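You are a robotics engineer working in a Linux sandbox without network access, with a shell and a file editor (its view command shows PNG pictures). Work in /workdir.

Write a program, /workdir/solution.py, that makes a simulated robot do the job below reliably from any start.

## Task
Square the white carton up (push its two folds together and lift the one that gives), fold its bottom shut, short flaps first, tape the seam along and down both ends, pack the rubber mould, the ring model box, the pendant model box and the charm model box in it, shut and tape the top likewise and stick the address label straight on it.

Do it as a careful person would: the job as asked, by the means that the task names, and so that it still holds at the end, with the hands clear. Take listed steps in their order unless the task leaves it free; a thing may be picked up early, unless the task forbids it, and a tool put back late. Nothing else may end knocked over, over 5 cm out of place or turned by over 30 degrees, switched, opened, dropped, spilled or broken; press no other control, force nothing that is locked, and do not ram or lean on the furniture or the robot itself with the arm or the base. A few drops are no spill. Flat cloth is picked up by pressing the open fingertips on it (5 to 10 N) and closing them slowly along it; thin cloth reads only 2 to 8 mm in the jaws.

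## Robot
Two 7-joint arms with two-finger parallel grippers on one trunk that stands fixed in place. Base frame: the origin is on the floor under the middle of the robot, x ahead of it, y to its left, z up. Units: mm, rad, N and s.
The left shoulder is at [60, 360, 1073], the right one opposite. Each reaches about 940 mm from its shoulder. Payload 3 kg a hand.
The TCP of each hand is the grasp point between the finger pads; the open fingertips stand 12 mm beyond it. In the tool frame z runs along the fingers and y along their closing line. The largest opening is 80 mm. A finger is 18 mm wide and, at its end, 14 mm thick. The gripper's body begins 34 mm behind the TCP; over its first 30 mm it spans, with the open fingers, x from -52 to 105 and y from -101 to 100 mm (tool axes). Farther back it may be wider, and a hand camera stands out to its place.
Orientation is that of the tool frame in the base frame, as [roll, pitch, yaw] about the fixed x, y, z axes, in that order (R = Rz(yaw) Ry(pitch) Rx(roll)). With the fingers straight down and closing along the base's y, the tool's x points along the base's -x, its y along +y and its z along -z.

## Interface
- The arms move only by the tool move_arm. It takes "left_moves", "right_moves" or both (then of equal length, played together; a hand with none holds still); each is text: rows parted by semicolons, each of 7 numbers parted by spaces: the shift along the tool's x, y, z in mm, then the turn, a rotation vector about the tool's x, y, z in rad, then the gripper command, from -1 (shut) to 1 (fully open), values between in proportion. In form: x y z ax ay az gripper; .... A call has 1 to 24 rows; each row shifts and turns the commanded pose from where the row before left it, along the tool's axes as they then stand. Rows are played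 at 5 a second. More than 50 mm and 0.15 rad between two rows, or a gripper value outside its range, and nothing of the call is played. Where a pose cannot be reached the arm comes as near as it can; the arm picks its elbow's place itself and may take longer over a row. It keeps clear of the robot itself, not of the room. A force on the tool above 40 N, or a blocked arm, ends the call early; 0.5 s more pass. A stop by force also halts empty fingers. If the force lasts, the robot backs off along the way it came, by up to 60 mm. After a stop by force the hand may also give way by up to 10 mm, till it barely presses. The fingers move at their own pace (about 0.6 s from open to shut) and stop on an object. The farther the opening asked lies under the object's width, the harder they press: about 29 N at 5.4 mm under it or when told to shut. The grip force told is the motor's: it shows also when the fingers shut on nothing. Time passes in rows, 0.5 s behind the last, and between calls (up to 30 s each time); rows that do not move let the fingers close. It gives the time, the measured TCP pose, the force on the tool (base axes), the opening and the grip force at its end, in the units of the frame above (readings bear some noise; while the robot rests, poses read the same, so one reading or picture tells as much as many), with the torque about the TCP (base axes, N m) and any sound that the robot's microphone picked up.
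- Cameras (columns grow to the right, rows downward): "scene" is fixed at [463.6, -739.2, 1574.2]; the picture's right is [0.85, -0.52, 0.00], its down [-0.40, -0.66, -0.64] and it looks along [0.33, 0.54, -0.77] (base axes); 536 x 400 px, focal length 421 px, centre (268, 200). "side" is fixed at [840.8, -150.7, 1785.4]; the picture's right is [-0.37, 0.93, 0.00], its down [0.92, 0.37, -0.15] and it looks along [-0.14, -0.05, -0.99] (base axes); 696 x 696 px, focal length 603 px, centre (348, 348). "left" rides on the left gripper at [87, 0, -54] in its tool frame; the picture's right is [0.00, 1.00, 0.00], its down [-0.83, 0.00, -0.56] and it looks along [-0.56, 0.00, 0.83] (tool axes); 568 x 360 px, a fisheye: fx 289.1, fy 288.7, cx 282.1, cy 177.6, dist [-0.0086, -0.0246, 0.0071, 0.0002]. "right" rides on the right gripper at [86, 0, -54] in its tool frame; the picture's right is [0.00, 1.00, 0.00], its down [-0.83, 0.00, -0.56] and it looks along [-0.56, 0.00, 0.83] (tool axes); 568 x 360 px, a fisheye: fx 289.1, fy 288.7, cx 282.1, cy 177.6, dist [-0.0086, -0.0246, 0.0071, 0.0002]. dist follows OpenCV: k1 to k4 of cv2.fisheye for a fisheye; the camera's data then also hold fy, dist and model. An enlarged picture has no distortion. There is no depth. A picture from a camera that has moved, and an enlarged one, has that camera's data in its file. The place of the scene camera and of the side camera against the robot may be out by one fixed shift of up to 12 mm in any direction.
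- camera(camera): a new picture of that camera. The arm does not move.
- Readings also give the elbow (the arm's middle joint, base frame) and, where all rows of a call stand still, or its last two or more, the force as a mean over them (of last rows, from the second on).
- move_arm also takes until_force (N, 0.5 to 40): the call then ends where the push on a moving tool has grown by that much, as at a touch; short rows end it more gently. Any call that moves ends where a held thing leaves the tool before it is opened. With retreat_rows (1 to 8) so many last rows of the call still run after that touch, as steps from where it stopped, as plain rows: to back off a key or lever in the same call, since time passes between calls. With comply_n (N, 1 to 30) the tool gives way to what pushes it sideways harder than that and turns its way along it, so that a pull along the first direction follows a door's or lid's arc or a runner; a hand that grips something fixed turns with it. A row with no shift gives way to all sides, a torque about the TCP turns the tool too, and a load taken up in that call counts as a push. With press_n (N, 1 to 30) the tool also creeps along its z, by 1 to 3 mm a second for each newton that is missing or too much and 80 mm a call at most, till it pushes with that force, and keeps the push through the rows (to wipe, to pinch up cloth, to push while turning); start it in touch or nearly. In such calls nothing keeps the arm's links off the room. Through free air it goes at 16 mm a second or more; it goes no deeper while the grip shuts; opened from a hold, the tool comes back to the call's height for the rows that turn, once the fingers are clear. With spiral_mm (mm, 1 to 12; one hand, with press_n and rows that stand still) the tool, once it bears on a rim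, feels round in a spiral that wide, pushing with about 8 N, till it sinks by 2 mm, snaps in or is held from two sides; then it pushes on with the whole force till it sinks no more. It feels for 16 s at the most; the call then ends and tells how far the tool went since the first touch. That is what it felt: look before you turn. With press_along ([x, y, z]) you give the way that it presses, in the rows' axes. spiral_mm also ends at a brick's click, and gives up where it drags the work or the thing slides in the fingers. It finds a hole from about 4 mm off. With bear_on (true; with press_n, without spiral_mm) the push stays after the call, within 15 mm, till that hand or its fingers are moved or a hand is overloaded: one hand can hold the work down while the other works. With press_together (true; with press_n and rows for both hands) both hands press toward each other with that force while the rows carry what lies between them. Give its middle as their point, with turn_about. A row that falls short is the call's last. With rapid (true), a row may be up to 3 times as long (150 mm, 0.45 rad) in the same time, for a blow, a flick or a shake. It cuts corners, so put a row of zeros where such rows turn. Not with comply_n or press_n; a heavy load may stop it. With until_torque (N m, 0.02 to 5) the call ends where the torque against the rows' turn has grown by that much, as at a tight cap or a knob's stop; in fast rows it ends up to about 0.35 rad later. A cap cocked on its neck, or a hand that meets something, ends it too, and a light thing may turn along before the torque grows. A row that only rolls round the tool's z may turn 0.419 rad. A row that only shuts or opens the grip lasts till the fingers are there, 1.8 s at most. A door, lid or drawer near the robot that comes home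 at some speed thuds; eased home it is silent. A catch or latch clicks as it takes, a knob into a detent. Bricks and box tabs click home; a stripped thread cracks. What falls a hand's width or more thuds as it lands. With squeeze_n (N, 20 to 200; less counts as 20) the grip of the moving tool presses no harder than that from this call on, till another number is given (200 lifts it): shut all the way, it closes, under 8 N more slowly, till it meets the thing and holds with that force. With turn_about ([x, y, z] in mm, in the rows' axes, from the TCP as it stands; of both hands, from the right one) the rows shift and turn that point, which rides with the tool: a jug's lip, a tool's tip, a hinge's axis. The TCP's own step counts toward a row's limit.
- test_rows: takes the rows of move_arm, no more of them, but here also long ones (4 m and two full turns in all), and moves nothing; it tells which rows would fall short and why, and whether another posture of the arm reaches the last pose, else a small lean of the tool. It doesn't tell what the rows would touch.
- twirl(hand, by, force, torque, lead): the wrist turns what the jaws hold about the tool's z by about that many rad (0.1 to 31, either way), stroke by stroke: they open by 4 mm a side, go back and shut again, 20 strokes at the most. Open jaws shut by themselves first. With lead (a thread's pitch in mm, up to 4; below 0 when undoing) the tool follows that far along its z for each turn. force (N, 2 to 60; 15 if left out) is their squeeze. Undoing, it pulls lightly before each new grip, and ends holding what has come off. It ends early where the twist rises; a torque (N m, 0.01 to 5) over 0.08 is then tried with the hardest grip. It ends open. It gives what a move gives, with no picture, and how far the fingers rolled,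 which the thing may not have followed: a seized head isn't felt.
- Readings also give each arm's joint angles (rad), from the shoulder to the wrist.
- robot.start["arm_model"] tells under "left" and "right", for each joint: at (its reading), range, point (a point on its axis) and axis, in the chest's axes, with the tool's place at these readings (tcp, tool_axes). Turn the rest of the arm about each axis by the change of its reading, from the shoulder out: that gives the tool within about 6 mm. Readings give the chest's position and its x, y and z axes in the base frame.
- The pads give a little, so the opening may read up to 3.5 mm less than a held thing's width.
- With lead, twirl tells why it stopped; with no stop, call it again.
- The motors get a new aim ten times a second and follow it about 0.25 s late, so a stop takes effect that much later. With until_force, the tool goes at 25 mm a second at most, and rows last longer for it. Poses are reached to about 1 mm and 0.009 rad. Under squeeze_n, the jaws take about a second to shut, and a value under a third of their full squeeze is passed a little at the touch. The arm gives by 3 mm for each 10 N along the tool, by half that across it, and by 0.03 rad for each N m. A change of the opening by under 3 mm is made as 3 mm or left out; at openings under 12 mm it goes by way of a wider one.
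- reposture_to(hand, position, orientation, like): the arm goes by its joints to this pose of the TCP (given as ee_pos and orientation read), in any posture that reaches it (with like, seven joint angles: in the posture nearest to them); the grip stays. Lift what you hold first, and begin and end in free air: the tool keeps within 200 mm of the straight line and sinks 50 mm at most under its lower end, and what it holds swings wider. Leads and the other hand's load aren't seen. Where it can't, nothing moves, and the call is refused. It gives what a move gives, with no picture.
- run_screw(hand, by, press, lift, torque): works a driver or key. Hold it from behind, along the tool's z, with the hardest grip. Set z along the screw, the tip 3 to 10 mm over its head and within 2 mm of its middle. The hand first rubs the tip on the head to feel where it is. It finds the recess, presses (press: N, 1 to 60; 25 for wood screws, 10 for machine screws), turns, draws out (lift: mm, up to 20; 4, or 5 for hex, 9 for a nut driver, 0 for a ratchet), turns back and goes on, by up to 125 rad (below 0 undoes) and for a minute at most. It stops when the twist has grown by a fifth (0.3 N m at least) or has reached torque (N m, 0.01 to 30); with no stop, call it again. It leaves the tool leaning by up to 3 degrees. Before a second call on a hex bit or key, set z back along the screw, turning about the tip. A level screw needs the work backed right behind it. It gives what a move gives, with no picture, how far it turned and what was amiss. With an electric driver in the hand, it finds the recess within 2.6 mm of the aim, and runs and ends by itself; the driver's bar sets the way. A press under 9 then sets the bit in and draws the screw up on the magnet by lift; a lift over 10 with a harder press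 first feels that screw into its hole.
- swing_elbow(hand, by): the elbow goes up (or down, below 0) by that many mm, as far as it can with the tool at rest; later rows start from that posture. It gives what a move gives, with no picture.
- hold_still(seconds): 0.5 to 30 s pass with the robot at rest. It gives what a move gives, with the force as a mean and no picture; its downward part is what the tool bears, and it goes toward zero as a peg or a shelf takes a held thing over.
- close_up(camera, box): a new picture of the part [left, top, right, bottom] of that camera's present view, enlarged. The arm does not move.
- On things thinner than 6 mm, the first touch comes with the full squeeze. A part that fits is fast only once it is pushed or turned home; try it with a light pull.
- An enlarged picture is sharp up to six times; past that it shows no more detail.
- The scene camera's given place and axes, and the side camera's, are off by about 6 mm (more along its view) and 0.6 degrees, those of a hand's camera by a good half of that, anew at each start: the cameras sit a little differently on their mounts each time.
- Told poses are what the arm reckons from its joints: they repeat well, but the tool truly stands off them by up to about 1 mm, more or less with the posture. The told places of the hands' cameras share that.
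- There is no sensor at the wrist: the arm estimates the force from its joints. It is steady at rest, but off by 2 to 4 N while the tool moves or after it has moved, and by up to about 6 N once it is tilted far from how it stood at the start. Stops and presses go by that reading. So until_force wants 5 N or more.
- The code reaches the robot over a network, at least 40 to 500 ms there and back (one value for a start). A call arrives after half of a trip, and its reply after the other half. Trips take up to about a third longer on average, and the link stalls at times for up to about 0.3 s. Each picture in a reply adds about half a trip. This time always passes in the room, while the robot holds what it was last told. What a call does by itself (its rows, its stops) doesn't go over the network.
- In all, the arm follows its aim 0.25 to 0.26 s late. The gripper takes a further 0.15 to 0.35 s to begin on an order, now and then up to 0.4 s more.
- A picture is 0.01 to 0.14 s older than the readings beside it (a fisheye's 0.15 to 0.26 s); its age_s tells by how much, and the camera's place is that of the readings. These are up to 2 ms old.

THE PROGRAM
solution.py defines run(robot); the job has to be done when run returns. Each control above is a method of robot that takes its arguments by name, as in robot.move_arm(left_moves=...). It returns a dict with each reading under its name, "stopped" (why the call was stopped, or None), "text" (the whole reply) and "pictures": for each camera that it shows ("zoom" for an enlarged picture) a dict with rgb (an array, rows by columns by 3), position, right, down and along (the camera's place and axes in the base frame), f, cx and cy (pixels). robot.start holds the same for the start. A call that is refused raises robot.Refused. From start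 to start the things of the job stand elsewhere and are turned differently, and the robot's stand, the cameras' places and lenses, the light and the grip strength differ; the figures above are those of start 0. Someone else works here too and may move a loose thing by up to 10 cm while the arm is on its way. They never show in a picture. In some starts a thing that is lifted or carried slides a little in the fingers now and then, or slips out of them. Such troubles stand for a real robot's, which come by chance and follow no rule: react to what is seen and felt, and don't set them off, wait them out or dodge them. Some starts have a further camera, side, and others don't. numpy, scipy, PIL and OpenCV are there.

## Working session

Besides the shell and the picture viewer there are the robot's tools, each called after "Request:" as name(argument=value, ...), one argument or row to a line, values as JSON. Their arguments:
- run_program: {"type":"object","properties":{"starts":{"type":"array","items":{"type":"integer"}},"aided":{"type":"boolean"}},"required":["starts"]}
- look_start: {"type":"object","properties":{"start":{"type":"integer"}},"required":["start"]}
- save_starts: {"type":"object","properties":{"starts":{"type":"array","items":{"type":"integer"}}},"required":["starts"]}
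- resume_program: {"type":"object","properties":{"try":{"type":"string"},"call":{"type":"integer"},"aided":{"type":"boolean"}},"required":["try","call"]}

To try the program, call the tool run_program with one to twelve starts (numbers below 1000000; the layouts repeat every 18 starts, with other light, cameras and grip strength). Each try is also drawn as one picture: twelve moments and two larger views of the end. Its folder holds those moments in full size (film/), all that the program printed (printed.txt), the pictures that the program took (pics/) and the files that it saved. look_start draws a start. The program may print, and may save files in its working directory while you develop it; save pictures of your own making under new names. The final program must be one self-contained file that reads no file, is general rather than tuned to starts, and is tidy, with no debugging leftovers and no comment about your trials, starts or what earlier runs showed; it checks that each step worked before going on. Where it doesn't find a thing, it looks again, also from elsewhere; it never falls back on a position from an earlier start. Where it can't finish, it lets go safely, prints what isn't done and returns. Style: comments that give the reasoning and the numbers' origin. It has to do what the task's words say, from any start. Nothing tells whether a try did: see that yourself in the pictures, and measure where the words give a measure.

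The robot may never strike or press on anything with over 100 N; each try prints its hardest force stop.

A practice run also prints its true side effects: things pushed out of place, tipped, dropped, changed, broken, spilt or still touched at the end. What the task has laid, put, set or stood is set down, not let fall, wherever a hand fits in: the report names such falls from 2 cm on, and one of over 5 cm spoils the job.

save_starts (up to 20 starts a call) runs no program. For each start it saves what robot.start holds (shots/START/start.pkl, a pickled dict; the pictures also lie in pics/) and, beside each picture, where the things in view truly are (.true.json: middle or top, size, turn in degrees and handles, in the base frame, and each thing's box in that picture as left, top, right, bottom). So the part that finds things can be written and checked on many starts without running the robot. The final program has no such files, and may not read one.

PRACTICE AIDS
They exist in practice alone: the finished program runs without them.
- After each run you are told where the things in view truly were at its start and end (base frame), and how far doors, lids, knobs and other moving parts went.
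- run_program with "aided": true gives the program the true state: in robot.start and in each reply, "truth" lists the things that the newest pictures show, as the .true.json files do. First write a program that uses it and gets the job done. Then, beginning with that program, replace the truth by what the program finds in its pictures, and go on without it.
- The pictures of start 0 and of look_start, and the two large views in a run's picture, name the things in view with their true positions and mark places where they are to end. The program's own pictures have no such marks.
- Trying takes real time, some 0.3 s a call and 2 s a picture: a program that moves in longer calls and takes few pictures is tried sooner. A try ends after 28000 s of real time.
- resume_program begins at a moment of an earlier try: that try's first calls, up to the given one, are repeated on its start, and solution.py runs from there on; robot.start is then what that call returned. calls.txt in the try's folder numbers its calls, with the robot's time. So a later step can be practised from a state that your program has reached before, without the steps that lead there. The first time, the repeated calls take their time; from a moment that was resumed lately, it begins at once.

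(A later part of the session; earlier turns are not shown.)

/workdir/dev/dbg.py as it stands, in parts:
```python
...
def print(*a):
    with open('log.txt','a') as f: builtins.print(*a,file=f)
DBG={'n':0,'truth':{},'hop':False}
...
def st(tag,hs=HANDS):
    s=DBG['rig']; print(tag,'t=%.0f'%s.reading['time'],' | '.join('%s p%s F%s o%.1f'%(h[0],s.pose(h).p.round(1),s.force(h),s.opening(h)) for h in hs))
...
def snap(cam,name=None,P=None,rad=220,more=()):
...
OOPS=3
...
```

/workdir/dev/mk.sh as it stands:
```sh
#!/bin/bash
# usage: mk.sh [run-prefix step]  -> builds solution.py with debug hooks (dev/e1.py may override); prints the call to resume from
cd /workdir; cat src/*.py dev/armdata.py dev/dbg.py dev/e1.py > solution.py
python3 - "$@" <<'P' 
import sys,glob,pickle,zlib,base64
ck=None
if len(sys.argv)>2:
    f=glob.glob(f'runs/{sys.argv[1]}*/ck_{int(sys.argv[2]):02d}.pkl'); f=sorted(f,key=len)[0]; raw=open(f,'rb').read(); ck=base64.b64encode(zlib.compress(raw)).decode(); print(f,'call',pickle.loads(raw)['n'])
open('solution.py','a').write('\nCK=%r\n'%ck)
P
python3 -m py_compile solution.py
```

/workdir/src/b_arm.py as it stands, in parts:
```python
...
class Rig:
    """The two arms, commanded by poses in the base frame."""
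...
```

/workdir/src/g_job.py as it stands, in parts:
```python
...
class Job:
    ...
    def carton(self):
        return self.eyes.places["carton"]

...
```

View /workdir/runs/091_start8/film.png

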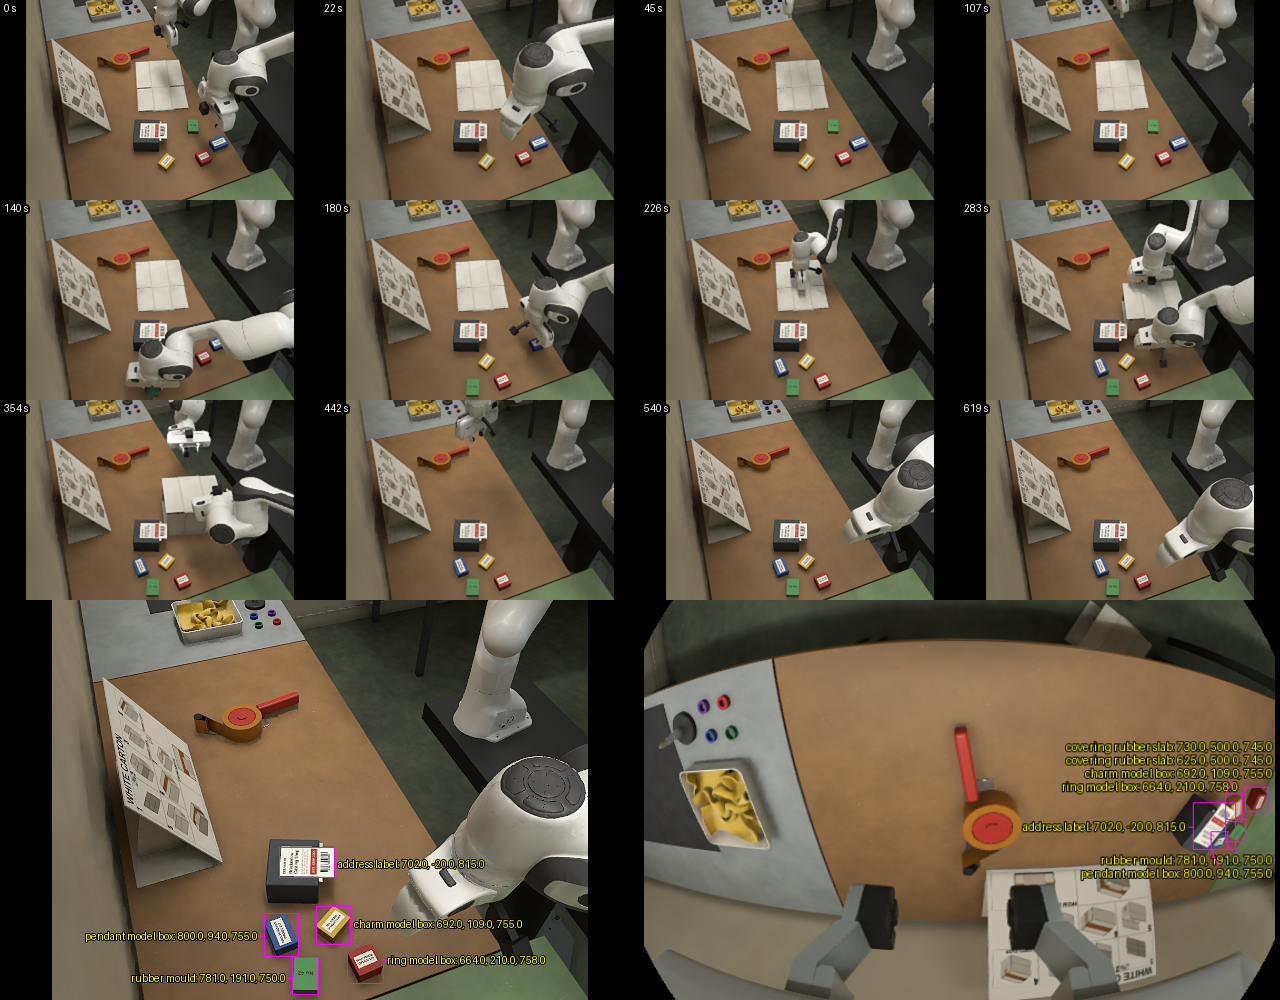

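```bash
cd /workdir && sed -n 158,184p runs/091_start8/calls.txt | tr '\n' ';'; export OMP_NUM_THREADS=1; python3 - <<'E'
import pickle
ck=pickle.load(open('runs/091_start8/ck_02.pkl','rb')); e=ck['state']['eyes']; print(e['front'],e['right'],e['left'],e['places']['feeder'])
E
cat > dev/e1.py <<'E'
UNTIL=3; OOPS=1
_mv=Rig.move
def mv(s,paths,step=40,angle=.14,**k):
    if angle==0.1 and len(paths)==2:
        n=len(paths['left'])
        for a,b in ((0,1),(1,4),(4,7),(7,10),(10,11)) if n>3 else ((0,1),(1,2)):
            r=_mv(s,{h:p[a:b] for h,p in paths.items()},step,angle,**k); st('r%d'%b); snap('scene','r',DBG['job'].carton.p,260)
        return r
    return _mv(s,paths,step,angle,**k)
Rig.move=mv
E
dev/mk.sh 091_start8 2
```

```text
158 337.7 s reposture_to;159 338.7 s move_arm;160 339.0 s camera;161 340.6 s move_arm;162 342.9 s reposture_to;163 345.0 s reposture_to;164 346.1 s move_arm;165 347.5 s move_arm;166 349.7 s reposture_to;167 351.7 s reposture_to;168 353.8 s reposture_to;169 355.7 s reposture_to;170 356.8 s move_arm;171 363.1 s move_arm;172 364.5 s move_arm;173 369.4 s move_arm;174 373.6 s move_arm;175 375.8 s reposture_to;176 377.8 s reposture_to;177 378.9 s move_arm;178 379.2 s camera;179 381.4 s reposture_to;180 383.1 s reposture_to;181 384.2 s move_arm;182 384.5 s camera;183 391.0 s reposture_to;184 392.1 s move_arm;385.0 -925.0 272.5 ('@P', array([701.50045649, -20.64773892, 739.7       ]), array([[ 0.93026905,  0.36687803,  0.        ],
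       [-0.36687803,  0.93026905,  0.        ],
       [ 0.        ,  0.        ,  1.        ]]))
runs/091_start8/ck_02.pkl call 160
```

Request:
resume_program(
  try="091_start8",
  call=160,
  aided=true,
)

```text
start 8: the program ran to its end; ended at 473 s after 82 calls; force stops 0; side effects: pc carton on the floor; picture: runs/092_start8/film.png
truly, at the start (base frame, mm): white carton middle [574.0, -265.0, 742.0], turned -105.0 degrees; rubber mould middle [511.0, -22.0, 750.0], turned -22.0 degrees; white carton inside top [533.0, -254.0, 818.0], turned -105.0 degrees; ring model box middle [541.0, 145.0, 758.0], turned -176.0 degrees; pendant model box middle [446.0, 103.0, 755.0], turned -177.0 degrees; charm model box middle [692.0, 109.0, 755.0], turned 31.0 degrees; address label middle [702.0, -20.0, 815.0], turned -111.0 degrees; white carton back wall middle [534.0, -410.0, 751.0], turned to 178.0 degrees (shut 90.0, open 0.0); white carton back bottom flap middle [451.0, -387.0, 751.0], turned to 0.0 degrees (shut 90.0, open 0.0); white carton back top flap middle [618.0, -432.0, 751.0], turned to 0.0 degrees (shut 90.0, open 0.0); white carton front bottom flap middle [490.0, -243.0, 742.0], turned to 0.0 degrees (shut 90.0, open 0.0); white carton left wall middle [581.0, -236.0, 748.0], turned to 2.0 degrees (shut 90.0, open 0.0); white carton left bottom flap middle [502.0, -214.0, 748.0], turned to 0.0 degrees (shut 90.0, open 0.0); white carton front top flap middle [657.0, -288.0, 742.0], turned to 0.0 degrees (shut 90.0, open 0.0); white carton left top flap middle [661.0, -258.0, 748.0], turned to 0.0 degrees (shut 90.0, open 0.0); label feeder middle [726.0, -29.0, 777.0], turned -111.0 degrees
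truly, at the end (base frame, mm): white carton middle [450.0, -210.0, 108.0], turned -5.0 degrees; rubber mould middle [781.0, 191.0, 750.0], turned -22.0 degrees; ring model box middle [664.0, 210.0, 758.0], turned -176.0 degrees; pendant model box middle [800.0, 94.0, 755.0], turned -87.0 degrees; charm model box middle [692.0, 109.0, 755.0], turned 31.0 degrees; address label middle [702.0, -20.0, 816.0], turned -111.0 degrees; red tape gun middle [671.0, -568.0, 769.0], turned 10.0 degrees
truly, parts that move: white carton back wall turns from 90 (shut) to 0 (open) degrees: 178 at the start, 80.9 to 178 on the way, 95.1 at the end; white carton back bottom flap turns from 90 (shut) to 0 (open) degrees: 0 at the start, 0 to 0 on the way, 0 at the end; white carton back top flap turns from 90 (shut) to 0 (open) degrees: 0 at the start, -11.9 to 0 on the way, -1.6 at the end; white carton front bottom flap turns from 90 (shut) to 0 (open) degrees: 0 at the start, -3.4 to 0.1 on the way, -3.4 at the end; white carton left wall turns from 90 (shut) to 0 (open) degrees: 2 at the start, 2 to 99.1 on the way, 84.9 at the end; white carton left bottom flap turns from 90 (shut) to 0 (open) degrees: 0 at the start, 0 to 110.5 on the way, 56.3 at the end; white carton front top flap turns from 90 (shut) to 0 (open) degrees: 0 at the start, 0 to 9.5 on the way, 1 at the end; white carton left top flap turns from 90 (shut) to 0 (open) degrees: 0 at the start, -0.2 to 1.7 on the way, 1.4 at the end
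```

```bash
cd /workdir && head -20 runs/092_start8/log.txt | cut -c1-200; python3 - <<'E'
import cv2,glob,numpy as np
f=sorted(glob.glob('runs/092_start8/v*_r.png')); im=[cv2.resize(cv2.imread(x),(380,380)) for x in f]; im+= [0*im[0]]*(8-len(im))
cv2.imwrite('tmp/m.png',np.vstack([np.hstack(im[:4]),np.hstack(im[4:])]))
E
```

```text
== 2 stand the carton bottom up #160 t=339
  squeeze 29
r1 t=366 l p[520.2  25.3 883.4] F[-0.3 16.  -6.2] o40.0 | r p[ 455.8 -208.9  884.3] F[ -1.5 -13.8  -0.9] o40.0
  T v01_r carton [499, -86, 754] y-105.0 t0 fbf=-1 lbf=56 lw=86.3
r4 t=369 l p[547.4  17.9 933.3] F[ 0.7 16.8 -7. ] o40.0 | r p[ 482.9 -216.   933.6] F[ -1.8 -12.5  -1.4] o40.0
  T v02_r carton [463, -75, 817] y-105.0 t30 fbf=-1 lbf=56 lw=86.3
r7 t=372 l p[569.2  11.9 934.5] F[-0.8 15.3 -4.9] o40.0 | r p[ 505.8 -221.8  935.1] F[ -2.2 -12.8   1.4] o40.0
  T v03_r carton [436, -70, 863] y-105.0 t60 fbf=-1 lbf=56 lw=86.7
r10 t=375 l p[581.7   8.9 890.7] F[ 2.3 15.1  3.9] o38.4 | r p[ 516.4 -224.8  889.5] F[ -3.4 -13.2  10.5] o41.6
  T v04_r carton [440, -79, 843] y-99.0 t61 Ktf=-12 ftf=10 lbf=56 ltf=2 lw=84.9
r11 t=377 l p[580.6   9.2 877.4] F[ 0.1 16.6  4. ] o38.4 | r p[ 516.2 -224.3  876.8] F[ -4.5 -14.4   9. ] o41.6
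  T v05_r carton [440, -80, 843] y-99.0 t61 Ktf=-11 ftf=9 lbf=56 ltf=2 lw=84.8
rolled t=377 l p[580.6   9.2 877.4] F[ 0.1 16.6  4. ] o38.4 | r p[ 516.2 -224.3  876.8] F[ -4.5 -14.4   9. ] o41.6
r1 t=379 l p[585.9  31.8 874.7] F[-1.6  2.9 -6.8] o40.0 | r p[ 508.8 -247.6  874.9] F[-0.1 -1.9  0.7] o40.0
  T v06_r carton [385, -47, 88] y-60.0 t38
r2 t=384 l p[ 590.6   50.6 1002.9] F[-1.3  4.  -5.4] o40.0 | r p[ 503.4 -267.2 1003.4] F[ 0.7 -2.4  0. ] o40.0
  T v07_r carton [450, -210, 108] y-5.0 t85
  see carton #201 None  q42/25 sk86.8 [-1. -1. 55. -3.] TRUE None y-5.0 sk[]  
   hop left True d0.18 err 0.02 6.1s [-0.18 -0.53  0.83  2.2   0.45  1.19 -0.32] [-0.24 -0.35  0.94  2.2   0.36  1.03 -0.35] 
  see carton #204 None  q40/25 sk86.8 [-1. -1. 55. -3.] TRUE None y-5.0 sk[]  
```

View /workdir/tmp/m.png

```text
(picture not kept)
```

```bash
cd /workdir && grep -h "^rolled" runs/091_*/log.txt | cut -c1-150; echo; grep -n -A12 "== 4" runs/091_start9/log.txt | cut -c1-230; echo; grep -A60 "== 3" runs/091_start16/log.txt | grep -v "see carton\|^f40\|^f95" | head -50| cut -c1-200
```

```text
rolled t=375 l p[714.3   3.9 874.1] F[-0.8  9.2  0.1] o40.1 | r p[ 685.7 -236.3  874.6] F[-1.1 -7.9  0.5] o40.1
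rolled t=885 l p[660.3 -50.7 802.6] F[-4.9 11.1  5.7] o40.1 | r p[ 697.1 -229.8  801.3] F[ 2.7 -9.3  1.6] o40.1
rolled t=221 l p[ 639.2 -217.   874.8] F[-0.3  9.1 -2.5] o39.9 | r p[ 544.8 -438.8  874.8] F[-0.3 -1.7  0.3] o39.9
rolled t=311 l p[617.8  46.9 873.6] F[-0.9 11.2 -0.3] o40.0 | r p[ 588.2 -193.3  874.3] F[ -0.3 -13.9   2.9] o40.0
rolled t=761 l p[597.9 -28.  801.3] F[ 1.5 11.6  0.9] o40.0 | r p[ 559.8 -207.5  801.2] F[  1.2 -14.7   2.2] o39.8
rolled t=245 l p[ 647.9 -154.1  873.8] F[ 5.7  6.8 -0.9] o40.1 | r p[ 550.9 -375.7  874.7] F[-0.3 -3.   0.8] o40.1
rolled t=689 l p[613.3 -36.3 802.2] F[-5.4 10.3  5.1] o40.3 | r p[ 683.1 -206.1  803.7] F[ 8.3 -6.5  1.7] o39.9
rolled t=284 l p[610.6 -25.  874.6] F[ 3.1  5.9 -4.7] o40.0 | r p[ 553.7 -259.2  874.7] F[-0.9 -8.1  3.1] o40.0
rolled t=758 l p[577.8  29.5 802.4] F[ 3.6  6.4 -2.1] o40.0 | r p[ 579.1 -153.1  802.4] F[-0.7 -9.5  6.6] o40.0
rolled t=336 l p[598.6  48.  874.7] F[ 1.8 11.   0.6] o40.0 | r p[ 573.4 -191.8  874.9] F[ -0.6 -12.7   4.6] o40.0
rolled t=905 l p[552.2 -34.  801.9] F[-2.4 11.9  2.7] o40.0 | r p[ 604.6 -209.1  802.1] F[  2.6 -12.    7.7] o40.0
rolled t=369 l p[580.5   9.9 877.1] F[-0.9 15.1  3.9] o38.4 | r p[ 517.1 -223.7  877.3] F[ -3.5 -12.2  10.4] o41.6
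rolled t=346 l p[545.3 -82.4 874.9] F[ 3.2  8.9 -2.7] o40.0 | r p[ 471.9 -312.3  874.9] F[ -0.1 -13.8  -3.1] o40.0

52:== 4 tape the bottom #270 t=537
53-  see gun #278 [ 562.5 -703.4  740.2] 5.2 moved 2.6 0.3 q90/1 
54-   STOP stopped in row 1 (right hand): the force on the tool passed its limit at 40 N (the readings are from after the stop); the commanded pose is now the me
55-Trouble: stopped in row 1 (right hand): the force on the tool passed its limit at 40 N (the readings are from after the stop); the commanded pose is now the measured one
56-OOPS #281 Trouble tape/pick/grip/shift/go/move
57-fail t=558 l p[ 420.4  379.7 1180. ] F[-1.  -1.5 -1.1] o70.0 | r p[ 606.9 -699.3  766.4] F[ 0.  -2.7 -3. ] o22.0
58-  T v01_fail carton [497, -73, 864] y12.0 t90 Kbf=39
59-  see carton #289 [482.8   2.9 864.2] 12.1 moved 1.8 0.2 q96/1 sk88.2 [92. 39. 68. 44.] TRUE [482.5   2.8 864. ] y12.0 sk[88.2] Kb39 fb45 lb88 rb88 
60-  see gun #293 [ 559.5 -703.9  740.2] 5.6 moved 3.0 0.3 q94/1 
61-  see feeder #297 [ 682.5 -118.6  740.2] -27.1 moved 0.4 0.2 q93/1 
62-  see rubber #300 [582.7 190.5 740.2] -160.9 moved 0.0 0.3 q86/1 true [582.0, 190.0, 750.0] 109.0
63-  see ring #303 [705.3 191.2 740.2] -162.0 moved 0.5 0.1 q88/1 true [703.0, 191.0, 758.0] -72.0
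64-  see pendant #306 [442.5 171.2 740.2] -126.6 moved 0.0 0.3 q90/1 true [442.0, 172.0, 755.0] -127.0

== 3 fold the bottom shut #127 t=237
  see gun #134 [ 626.4 -581.1  739.9] 9.0 moved 2.3 0.5 q95/1 
  see feeder #138 [744.1 156.8 739.9] -5.6 moved 0.6 0.5 q92/1 
  see rubber #141 [626.6  66.8 739.9] -121.2 moved 0.8 0.2 q89/1 true [626.0, 67.0, 750.0] -31.0
  see ring #144 [532.1  48.7 739.9] -2.6 moved 1.2 0.7 q86/1 true [531.0, 50.0, 758.0] -2.0
  see pendant #147 [580.2 241.9 739.9] -123.1 moved 0.8 0.3 q90/1 true [579.0, 242.0, 755.0] 57.0
  see charm #150 [488.2 176.9 739.9] -53.7 moved 1.2 0.6 q88/1 true [487.0, 177.0, 755.0] 126.0
  site [592. -80. 864.] 0  [ 0.25  0.25  0.08 80.  ] 223s
   hop left True d0.45 err 0.01 31.7s [-1.86  1.16  2.34  2.32 -0.74  1.77  0.71] [-1.55  0.88  2.2   2.53 -0.68  1.32  1.08] 
hold t=370 r p[ 598.7 -123.   910.5] F[-0.1  2.9  8.2] o80.1
== 4 tape the bottom #226 t=411
  see gun #234 [ 627.1 -579.7  739.9] 9.2 moved 1.6 0.2 q92/1 
picked t=433 r p[ 670.6 -572.7  894.8] F[ 0.7  1.4 -5.6] o22.0
  INHAND gun [-1.  1.  2.]
  INHAND gun [-1.  1.  2.]
hold t=453 l p[ 522.2 -100.4  928.3] F[-0.6  1.9 12.8] o68.9
draw aim [133.   0. -60.] dev [-2.1  2.   0.2] sw 10 F [ 2.3  1.4 -4.1] o22.0 L [-1.  1. 12.]
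   heard rip
start aim [83. -0. 13.] dev [10.7 -0.4 -4.4] sw 20 F [10.8  2.8 -6.2] o24.8 L [-7.  2. 13.]
   heard rip
draw aim [88.  0.  9.] dev [-4.5  2.3  4.9] sw 22 F [4.5 2.7 4.1] o22.0 L [-5.  1. 12.]
   heard rip
draw aim [40. -0.  9.] dev [-5.2  3.5  5. ] sw 16 F [2.5 3.7 6.3] o22.0 L [-4.  1. 11.]
slid t=467 l p[ 600.2 -102.7  927.6] F[-8.   0.9 12.2] o69.3 | r p[ 782.8 -101.9 1095.9] F[2.4 4.7 1.5] o22.0
   heard rip, rip, rip
   heard rip, rip
draw aim [-100.   -0.    9.] dev [3.8 2.1 5. ] sw -16 F [ 4.6  5.9 12.5] o22.0 L [-2. -1. -1.]
draw aim [-122.   -0.  -10.] dev [ 1.1  3.6 11.1] sw -72 F [-6.1  5.2 10.6] o22.4 L [-2.  1. 11.]
bear aim [-118.   -0.  -10.] dev [-0.5  4.  10.6] sw -72 F [-11.9   4.4  10.3] o22.4 L [3. 1. 9.]
draw aim [-112.   -0.  -58.] dev [ 0.6  5.4 14.1] sw -74 F [-14.3   7.6  10.8] o28.0 L [ 5. -1. 10.]
draw aim [-118.   -0.  -58.] dev [ 5.7  3.4 12.7] sw -49 F [-11.5   5.5  17.3] o30.1 L [ 4. -1.  7.]
draw aim [-118.   -0.  -58.] dev [ 6.6  3.7 13.6] sw -45 F [-13.1   5.   19.9] o30.4 L [ 3. -2.  6.]
   heard snap
draw aim [-118.   -0.  -58.] dev [ 2.2 -1.2  3. ] sw -39 F [ -1.6   4.  -11.3] o23.8 L [-4.  3.  9.]
draw aim [-142.   -0.   70.] dev [-0.5  2.5 -0.8] sw -20 F [ 1.6  5.3 -4.4] o22.0 L [-1.  1.  8.]
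  see gun #284 [ 626.6 -581.2  739.9] 9.6 moved 1.6 0.4 q92/1 
Trouble: the carton is not as expected
OOPS #288 Trouble tape/confirm/check
fail t=529 l p[ 494.1  -18.8 1093.7] F[-1.   1.1 -0.3] o70.0 | r p[ 627.8 -579.2  865.7] F[ 0.5  3.1 -0.6] o79.4
  T v01_fail carton [739, -129, 864] y29.0 t90 Kbf=90 Ktf=-4 fbf=90 lbf=90 lw=88.7
   hop right True d0.71 err 0.01 9.2s [-0.23 -0.08 -0.1   2.08  0.08  1.18 -1.14] [-0.13 -0.11 -0.09  2.01  0.18  1.29 -1.85] 
  see gun #320 [ 624.6 -582.2  739.9] 9.6 moved 2.3 0.0 q95/1 
  see feeder #324 [744.1 156.8 739.9] -5.5 moved 0.1 0.1 q92/1 
  see rubber #327 [626.5  66.6 739.9] -121.3 moved 0.1 0.1 q89/1 true [626.0, 67.0, 750.0] -31.0
```

```bash
cd /workdir && grep -A50 "== 5" runs/091_start23/log.txt | cut -c1-230; echo; grep -A12 "== 12" runs/091_start22/log.txt | cut -c1-200; echo; grep -A22 "== 10" runs/091_start15/log.txt | grep "site\|==" | cut -c1-200;  grep -A16 "== 11" runs/091_start15/log.txt | cut -c1-200
```

```text
== 5 turn the carton over #368 t=653
  see carton #372 [ 696.3 -133.4  863.9] -15.9 moved 1.1 0.2 q97/1 sk88.9 [90. 90. 90. 90.] TRUE [ 694.5 -134.2  864. ] y-16.0 sk[88.4] Kb90 Kt4 fb90 lb90 rb90 
  see gun #375 [ 577.8 -513.4  739.9] -1.9 moved 1.1 0.1 q94/1 
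  see feeder #378 [780.7  71.3 739.9] 8.2 moved 0.1 0.0 q92/1 
  see rubber #381 [701.4 291.2 739.9] -91.5 moved 0.1 0.2 q89/1 true [700.0, 291.0, 750.0] -2.0
  see ring #384 [802.6 232.7 739.9] -109.3 moved 0.2 0.2 q86/1 true [801.0, 233.0, 758.0] -109.0
  see pendant #387 [642.5 177.1 739.9] -70.3 moved 0.2 0.0 q90/1 true [641.0, 177.0, 755.0] 110.0
  see charm #390 [562.3 283.3 739.9] -150.4 moved 1.1 0.2 q89/1 true [561.0, 283.0, 755.0] 29.0
  site [578. -60. 864.] 0  [0.25 0.25 0.06 0.  ] 9s
   hop left True d0.33 err 0.01 12.8s [-0.31 -0.65  0.19  2.39  0.12  1.39 -0.17] [-0.27 -0.41  0.43  2.48  0.2   1.07  0.03] 
  see carton #396 [ 696.2 -134.1  863.9] -15.9 moved 0.7 0.1 q94/1 sk88.4 [90. 90. 90. 90.] TRUE [ 694.5 -134.2  864. ] y-16.0 sk[88.4] Kb90 Kt4 fb90 lb90 rb90 
  see carton #404 [580.9  -6.5 863.9] -2.5 moved 53.6 2.5 q73/25 sk98.7 [90. 90. 90. 90.] TRUE [578.2 -60.2 864. ] y-3.0 sk[88.4] Kb90 Kt4 fb90 lb90 rb90 
  see carton #407 [579.9 -60.2 863.9] -2.2 moved 53.7 0.3 q93/3 sk88.5 [90. 90. 90. 90.] TRUE [578.2 -60.2 864. ] y-3.0 sk[88.4] Kb90 Kt4 fb90 lb90 rb90 
  see carton #410 [578.9 -60.5 863.9] -2.6 moved 1.1 0.3 q93/1 sk88.5 [90. 90. 90. 90.] TRUE [578.2 -60.2 864. ] y-3.0 sk[88.4] Kb90 Kt4 fb90 lb90 rb90 
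  see carton #418 [577.4 -61.8 863.9] 0.5 moved 1.8 0.5 q81/25 sk86.6 [90. 90. 90. 90.] TRUE [577.2 -61.  864. ] y0.0 sk[88.4] Kb90 Kt4 fb90 ft1 lb90 rb90 
  squeeze 23
rolled t=758 l p[577.8  29.5 802.4] F[ 3.6  6.4 -2.1] o40.0 | r p[ 579.1 -153.1  802.4] F[-0.7 -9.5  6.6] o40.0
  see carton #444 [579.5 -62.4 789.6] 0.6 moved 2.2 0.1 q95/1 sk91.8 [0. 4. 0. 1.] TRUE [578.5 -62.  790. ] y-180.0 sk[88.4] Kb90 Kt4 fb90 ft1 rb90 
== 6 pack the rubber mould #444 t=774
  see carton #448 [582.  -60.3 789.6] 0.4 moved 3.2 0.2 q93/1 sk90.4 [ 1.  5. -1.  1.] TRUE [578.2 -62.2 790. ] y-180.0 sk[88.4] Kb90 Kt4 ft1 rb90 
  see gun #452 [ 577.3 -514.   739.9] -1.9 moved 0.8 0.0 q94/1 
  see feeder #456 [781.   71.5 739.9] 8.2 moved 0.3 0.0 q92/1 
  see rubber #459 [701.5 291.9 739.9] -91.5 moved 0.7 0.0 q89/1 true [700.0, 291.0, 750.0] -2.0
  see ring #462 [803.9 232.4 739.9] -109.3 moved 1.4 0.1 q86/1 true [801.0, 233.0, 758.0] -109.0
  see pendant #465 [642.2 177.4 739.9] -70.0 moved 0.5 0.3 q90/1 true [641.0, 177.0, 755.0] 110.0
  see charm #468 [563.7 283.1 739.9] -150.5 moved 1.4 0.1 q89/1 true [561.0, 283.0, 755.0] 29.0
  site [578. -60. 790.] -18  [0.25 0.25 0.04 0.  ] 3s
   hop left True d0.32 err 0.00 7.2s [-0.18 -0.64  0.1   2.39  0.06  1.39 -0.11] [-0.12 -0.39  0.28  2.48  0.13  1.07  0.07] 
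  see carton #474 [580.  -62.5 789.6] 0.7 moved 3.0 0.3 q96/1 sk91.1 [ 1.  4. -0.  1.] TRUE [578.2 -62.2 790. ] y-180.0 sk[88.4] Kt4 fb90 ft1 rb90 
  see carton #482 [574.6 -61.9 789.6] -16.9 moved 3.5 1.1 q97/1 sk91.2 [ 1.  4.  4. -0.] TRUE [574.8 -60.  790. ] y162.0 sk[88.4] Kt4 fb90 ft-1 lb90 
  see rubber #490 [700.2 289.4 739.9] -91.5 moved 2.8 0.0 q89/1 true [700.0, 291.0, 750.0] -2.0
picked t=844 l p[700.4 290.1 885.7] F[0.6 0.8 0.3] o46.5
  aside rubber mould True 15.0 21
  see rubber #502 [520.4 131.4 739.9] -91.5 moved 1.5 0.1 q89/1 true [521.0, 132.0, 750.0] -2.0
  see rubber #513 [520.7 133.5 739.9] -91.5 moved 2.1 0.0 q89/1 true [521.0, 132.0, 750.0] -2.0
picked t=882 r p[519.5 110.4 893.8] F[-1.4  0.2 -1.2] o46.5
  INHAND rubber [ 1. -0. -0.]
  see carton #523 [578.2 -57.8 789.6] -17.4 moved 5.4 0.5 q94/1 sk90.8 [ 1.  4.  0. -2.] TRUE [574.8 -60.  790. ] y162.0 sk[88.4] Kb90 Kt4 ft-1 rb90 
down t=903 r p[593.3 -10.6 849. ] F[-1.  -0.1  1.6] o46.5
[ 0.27 49.61 59.35] -25.25
Trouble: the hand does not get into the carton
OOPS #531 Trouble <lambda>/pack/check
fail t=907 l p[ 420.   379.7 1179.7] F[1.  0.8 0.5] o80.1 | r p[ 591.   -13.3 1003.9] F[-0.9  1.4  0.8] o46.5
  T v01_fail carton [556, -129, 790] y163.0 t90 Kbf=90 Ktf=3 ftf=-1 lbf=90 lw=88.4
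  see rubber #544 [520.4 133.  739.9] -91.3 moved 0.6 0.2 q89/1 true [521.0, 132.0, 750.0] -1.0
  see carton #552 [579.9 -55.3 789.6] -17.2 moved 3.1 0.3 q91/1 sk91.5 [ 2.  3. -1. -1.] TRUE [577. -55. 790.] y163.0 sk[88.4] Kt3 fb90 ft-1 rb90 
  see gun #556 [ 576.7 -513.6  739.9] -1.7 moved 0.8 0.1 q94/1 
  see feeder #560 [780.4  71.3 739.9] 8.2 moved 0.6 0.0 q93/1 
  see rubber #563 [521.3 132.7 739.9] -91.8 moved 0.9 0.5 q89/1 true [521.0, 132.0, 750.0] -1.0
  see ring #566 [802.8 232.7 739.9] -109.2 moved 1.1 0.1 q86/1 true [801.0, 233.0, 758.0] -109.0
  see pendant #569 [642.4 177.6 739.9] -70.1 moved 0.3 0.1 q90/1 true [641.0, 177.0, 755.0] 110.0

== 12 stick the label on #747 t=1310
  see carton #753 [ 666.9 -139.3  789.4] -7.1 moved 1.0 0.2 q94/1 sk91.0 [90. 90. 90. 90.] TRUE [ 668.8 -138.5  790. ] y173.0 sk[89.1] Kb90 Kt90 fb90 ft90 lt90 rt90 
  see gun #756 [ 528.2 -563.4  739.7] -5.4 moved 4.0 0.2 q94/1 
  see feeder #759 [656.2 210.1 739.7] -25.0 moved 0.1 0.0 q91/1 
  site [ 602. -160.  789.] -12  [0.25 0.25 0.05 0.  ] 2s
  see carton #765 [ 667.5 -139.3  789.4] -7.2 moved 0.5 0.1 q93/1 sk91.0 [90. 90. 90. 90.] TRUE [ 668.8 -138.5  790. ] y173.0 sk[89.1] Kb90 Kt90 fb90 ft90 lt90 rt90 
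  see carton #773 [ 603.7 -162.   789.4] -11.6 moved 2.3 0.4 q90/1 sk90.9 [90. 90. 90. 90.] TRUE [ 604.  -160.2  790. ] y168.0 sk[89.0] Kb90 Kt90 fb90 ft90 lt90 rt90 
Trouble: the left arm cannot reach its work
OOPS #777 Trouble address/take_label/hover/travel
fail t=1351 l p[ 420.3  380.1 1180. ] F[ 1.1 -1.7 -0.2] o60.1 | r p[ 419.8 -620.  1179.9] F[2.8 2.2 0.8] o80.0
  T v01_fail carton [590, -236, 790] y168.0 t90
  see carton #783 [ 602.9 -161.5  789.4] -11.5 moved 0.9 0.1 q98/1 sk91.1 [90. 90. 90. 90.] TRUE [ 604.  -160.2  790. ] y168.0 sk[89.0] Kb90 Kt90 fb90 ft90 lt90 rt90 
  see gun #786 [ 527.7 -564.7  739.7] -5.5 moved 1.4 0.1 q95/1 

== 10 fold the top shut #664 t=1366
  site [ 678. -160.  790.] -20  [0.24 0.25 0.05 0.  ] 20s
== 11 tape the top #750 t=1543
== 11 tape the top #750 t=1543
  see gun #759 [ 749.3 -576.1  739.9] -5.9 moved 0.4 0.4 q92/1 
picked t=1569 r p[ 793.6 -581.2  894.8] F[-1.3  2.2 -5.8] o22.1
Trouble: the right arm cannot reach its work
OOPS #763 Trouble tape/travel
fail t=1569 l p[ 419.4  379.8 1180. ] F[-0.1  1.   0.3] o70.0 | r p[ 793.6 -581.2  894.8] F[-1.3  2.2 -5.8] o22.1
  T v01_fail carton [634, -234, 790] y157.0 t90 fbf=90 ftf=45 lbf=90 ltf=87 lw=88.9
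  see gun #774 [ 749.7 -574.8  739.9] -5.9 moved 1.4 0.0 q92/1 
  see carton #778 [ 665.6 -163.5  789.6] -22.9 moved 3.2 0.1 q93/1 sk91.6 [93. 42. 72. 46.] TRUE [ 663. -163.  790.] y157.0 sk[88.9] Kb90 Kt43 fb90 ft45 lt87 rt87 
  see gun #781 [ 749.3 -574.5  739.9] -5.6 moved 0.5 0.3 q95/1 
  see feeder #785 [858.6  32.9 739.9] 3.3 moved 0.5 0.3 q93/1 
  site [ 678. -160.  790.] -20  [0.24 0.25 0.04 0.  ] 10s
   hop left True d0.59 err 0.04 13.9s [ 0.17 -0.05  0.11  1.92 -0.19  1.23  0.33] [ 0.2   0.54  0.36  1.45 -0.29  1.06  0.62] 
  see carton #792 [ 665.2 -162.6  789.6] -23.0 moved 1.0 0.1 q95/1 sk91.2 [89. 43. 78. 45.] TRUE [ 663. -163.  790.] y157.0 sk[88.9] Kb90 Kt43 fb90 ft45 lt87 rt87 
  see carton #802 [ 675.7 -159.9  789.6] -20.5 moved 1.8 0.5 q88/1 sk90.9 [88. 51. 76. 51.] TRUE [ 674.  -160.5  790. ] y159.0 sk[88.9] Kb90 Kt50 fb90 ft51 lt88 rt88 
  see gun #807 [ 749.3 -574.7  739.9] -6.0 moved 0.2 0.4 q92/1 
picked t=1659 r p[ 792.6 -580.2  895.5] F[-1.5  1.9 -5.5] o22.1
```

```bash
cd /workdir && grep -A26 "== 3" runs/091_start9/log.txt | cut -c1-150; echo; grep -A24 "#569" runs/091_start23/log.txt | cut -c1-150; python3 dev/tv.py 091_start16; cat dev/tv.py
```

```text
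== 3 fold the bottom shut #182 t=360
  see carton #185 [ 460.8 -179.1  864.2] -107.5 moved 1.1 0.2 q98/1 sk85.9 [-1.  0. 57. -2.] TRUE [ 459.8 -178.2  864. ] y-107.0 sk[85.8] fb-2 lb56 
  see gun #189 [ 559.9 -703.4  740.2] 5.6 moved 3.3 0.3 q95/1 
  see feeder #193 [ 682.2 -118.7  740.2] -27.3 moved 0.8 0.2 q72/5 
  see rubber #196 [582.7 190.5 740.2] -160.6 moved 2.9 0.3 q89/1 true [582.0, 190.0, 750.0] 109.0
  see ring #199 [705.  190.8 740.2] -162.1 moved 4.2 0.2 q88/1 true [703.0, 191.0, 758.0] -72.0
  see pendant #202 [442.5 171.2 740.2] -126.9 moved 2.0 0.4 q90/1 true [442.0, 172.0, 755.0] -127.0
  see charm #205 [630.4  43.  740.2] -94.8 moved 1.3 0.3 q88/1 true [628.0, 43.0, 755.0] -95.0
  site [470.  20. 864.] 12  [  0.25   0.25   0.08 140.  ] 226s
   hop left True d0.78 err 0.01 32.5s [-0.22 -0.64  0.12  2.39  0.07  1.39 -0.13] [-0.23  0.13  0.84  1.97 -0.09  1.1   0.65] 
  see carton #212 [ 460.5 -178.9  864.2] -107.3 moved 0.4 0.3 q98/1 sk85.9 [-0.  0. 57. -2.] TRUE [ 459.8 -178.2  864. ] y-107.0 sk[85.8] fb-2 lb56 
  see carton #221 [468.   14.4 864.2] 12.5 moved 5.9 0.5 q97/1 sk85.8 [ 2. -1. 57.  0.] TRUE [468.5  17.  864. ] y12.0 sk[86.1] fb-1 lb56 
  see carton #232 [468.3  15.6 864.2] 12.3 moved 1.3 0.2 q98/1 sk86.0 [-0.  1. 57. -1.] TRUE [468.5  17.  864. ] y12.0 sk[86.1] fb-1 lb56 
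  see carton #244 [471.5  12.8 864.2] 10.9 moved 4.3 1.4 q98/1 sk86.2 [54. -0. 58. -2.] TRUE [472.   13.2 864. ] y11.0 sk[86.3] Kb-2 fb-1 ft1 lb57 rb5
hold t=492 r p[476.6 -25.1 911.2] F[0.8 0.9 8.8] o79.9
f40 t=501 l p[465.4  50.  977. ] F[ 0.1 -0.2  4.7] o70.0
f95 t=508 l p[469.5  27.2 928.3] F[ 2.2 -0.5 13. ] o70.0
  see carton #260 [482.6   7.4 864.2] 11.5 moved 12.4 0.6 q96/1 sk87.9 [86. 43. 85. -1.] TRUE [482.5   9.  864. ] y12.0 sk[87.4] Kb44 fb-1 ft1 lb84 rb
f40 t=526 r p[490.1 -26.3 982.2] F[-1.2 -0.4  7.4] o69.4
f95 t=528 r p[485.5  -2.7 927.9] F[-2.1 -1.2 10.9] o69.9
  see carton #270 [482.7   1.1 864.2] 12.3 moved 6.3 0.8 q96/1 sk88.5 [92. 38. 92. 44.] TRUE [482.5   2.8 864. ] y12.0 sk[88.2] Kb39 fb45 ft2 lb88 rb8
== 4 tape the bottom #270 t=537
  see gun #278 [ 562.5 -703.4  740.2] 5.2 moved 2.6 0.3 q90/1 
   STOP stopped in row 1 (right hand): the force on the tool passed its limit at 40 N (the readings are from after the stop); the commanded pose is no
Trouble: stopped in row 1 (right hand): the force on the tool passed its limit at 40 N (the readings are from after the stop); the commanded pose is n
OOPS #281 Trouble tape/pick/grip/shift/go/move
fail t=558 l p[ 420.4  379.7 1180. ] F[-1.  -1.5 -1.1] o70.0 | r p[ 606.9 -699.3  766.4] F[ 0.  -2.7 -3. ] o22.0

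  see pendant #569 [642.4 177.6 739.9] -70.1 moved 0.3 0.1 q90/1 true [641.0, 177.0, 755.0] 110.0
  see charm #572 [563.6 283.1 739.9] -150.0 moved 0.1 0.4 q89/1 true [561.0, 283.0, 755.0] 29.0
  site [580. -55. 790.] -17 same [0.25 0.25 0.03 0.  ] 3s
   hop right True d0.28 err 0.01 7.3s [-0.51 -0.37 -0.1   2.18 -0.04  1.33 -0.59] [-0.41 -0.26  0.06  2.37  0.01  1.06 -0.36] 
  see rubber #578 [520.8 130.9 739.9] -91.2 moved 1.9 0.5 q89/1 true [521.0, 132.0, 750.0] -1.0
picked t=980 l p[519.9 130.7 886.6] F[0.2 0.  0. ] o46.5
  aside rubber mould False 15.0 27
  see rubber #590 [700.4 291.2 739.9] -91.7 moved 1.3 0.0 q89/1 true [700.0, 293.0, 750.0] -2.0
  see rubber #593 [700.3 291.5 739.9] -91.7 moved 0.4 0.0 q89/1 true [700.0, 293.0, 750.0] -2.0
picked t=1006 l p[699.5 291.9 886. ] F[ 0.2  0.5 -1.1] o46.8
  aside rubber mould True 15.0 10
   STOP stopped in row 22 (left hand): the force on the tool passed its limit at 40 N (the readings are from after the stop); the commanded pose is no
  see rubber #605 [519.4 129.6 739.9] -91.3 moved 0.7 0.4 q89/1 true [520.0, 131.0, 750.0] -1.0
  see rubber #614 [519.3 132.4 739.9] -91.2 moved 2.9 0.1 q89/1 true [520.0, 131.0, 750.0] -1.0
picked t=1043 r p[519.4 110.6 894.1] F[ 0.5  1.1 -1.3] o46.5
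  INHAND rubber [ 1. -0.  1.]
  see carton #624 [580.2 -53.  789.6] -17.0 moved 2.4 0.1 q95/1 sk90.3 [ 0.  3.  0. -2.] TRUE [577. -55. 790.] y163.0 sk[88.4] Kb90 Kt3 ft-1 lb90 
down t=1063 r p[595.8  -5.8 849. ] F[-0.7  0.4  1.1] o46.5
[ 1.14 49.67 59.35] -25.25
Trouble: the hand does not get into the carton
OOPS #631 Trouble <lambda>/pack/check
fail t=1066 l p[ 420.3  380.  1179.8] F[-0.1  0.3  0.5] o79.5 | r p[ 594.1   -8.4 1002.9] F[0.2 0.2 0.4] o46.5
  T v02_fail carton [557, -124, 790] y163.0 t90 Kbf=90 Ktf=2 ftf=-1 lbf=90 lw=88.4
  see rubber #644 [519.1 132.1 739.9] -91.7 moved 0.4 0.5 q89/1 true [520.0, 130.0, 750.0] -2.0
  see carton #652 [581.6 -48.4 789.6] -16.3 moved 4.8 0.8 q91/1 sk91.0 [ 2.  3. -1. -1.] TRUE [578. -50. 790.] y163.0 sk[88.4] Kt2 fb90 ft-1 rb90 
"""tv.py run... : the pictures in which taped() was judged (two after each taping)"""
import sys,re
exec(open('/workdir/dev/off.py').read())
ims=[]
for r in sys.argv[1:]:
  for d in sorted(glob.glob(f'/workdir/runs/{r}*')):
    ns=[int(f[-8:-4]) for f in sorted(glob.glob(d+'/shot_*'))]
    for k in (5,12):
        for f in glob.glob(d+'/ck_%02d.pkl'%k):
            n=pickle.load(open(f,'rb'))['n']; e,ps=shots(d.split('/')[-1],*[m for m in ns if m<=n][-2:])
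            for p in ps:
                c=p.project(e.places['carton'].p+10*Z); im=cv2.getRectSubPix(p.rgb[:,:,::-1].copy(),(230,230),tuple(map(float,c)))[::-1,::-1].copy()
                im=cv2.resize(im,(SZ:=300 if len(sys.argv)<4 and len(glob.glob(f'/workdir/runs/{r}*'))<3 else 170,SZ)); cv2.putText(im,d.split('start')[1]+'/%d'%k,(2,14),0,.5,(0,0,255),1); ims.append(im)
grid(ims,min(len(ims),4 if SZ>200 else 8))Traceback (most recent call last):
  File "/workdir/dev/tv.py", line 14, in <module>
    grid(ims,min(len(ims),4 if SZ>200 else 8))
                               ^^
NameError: name 'SZ' is not defined. Did you mean: 'Z'?
```

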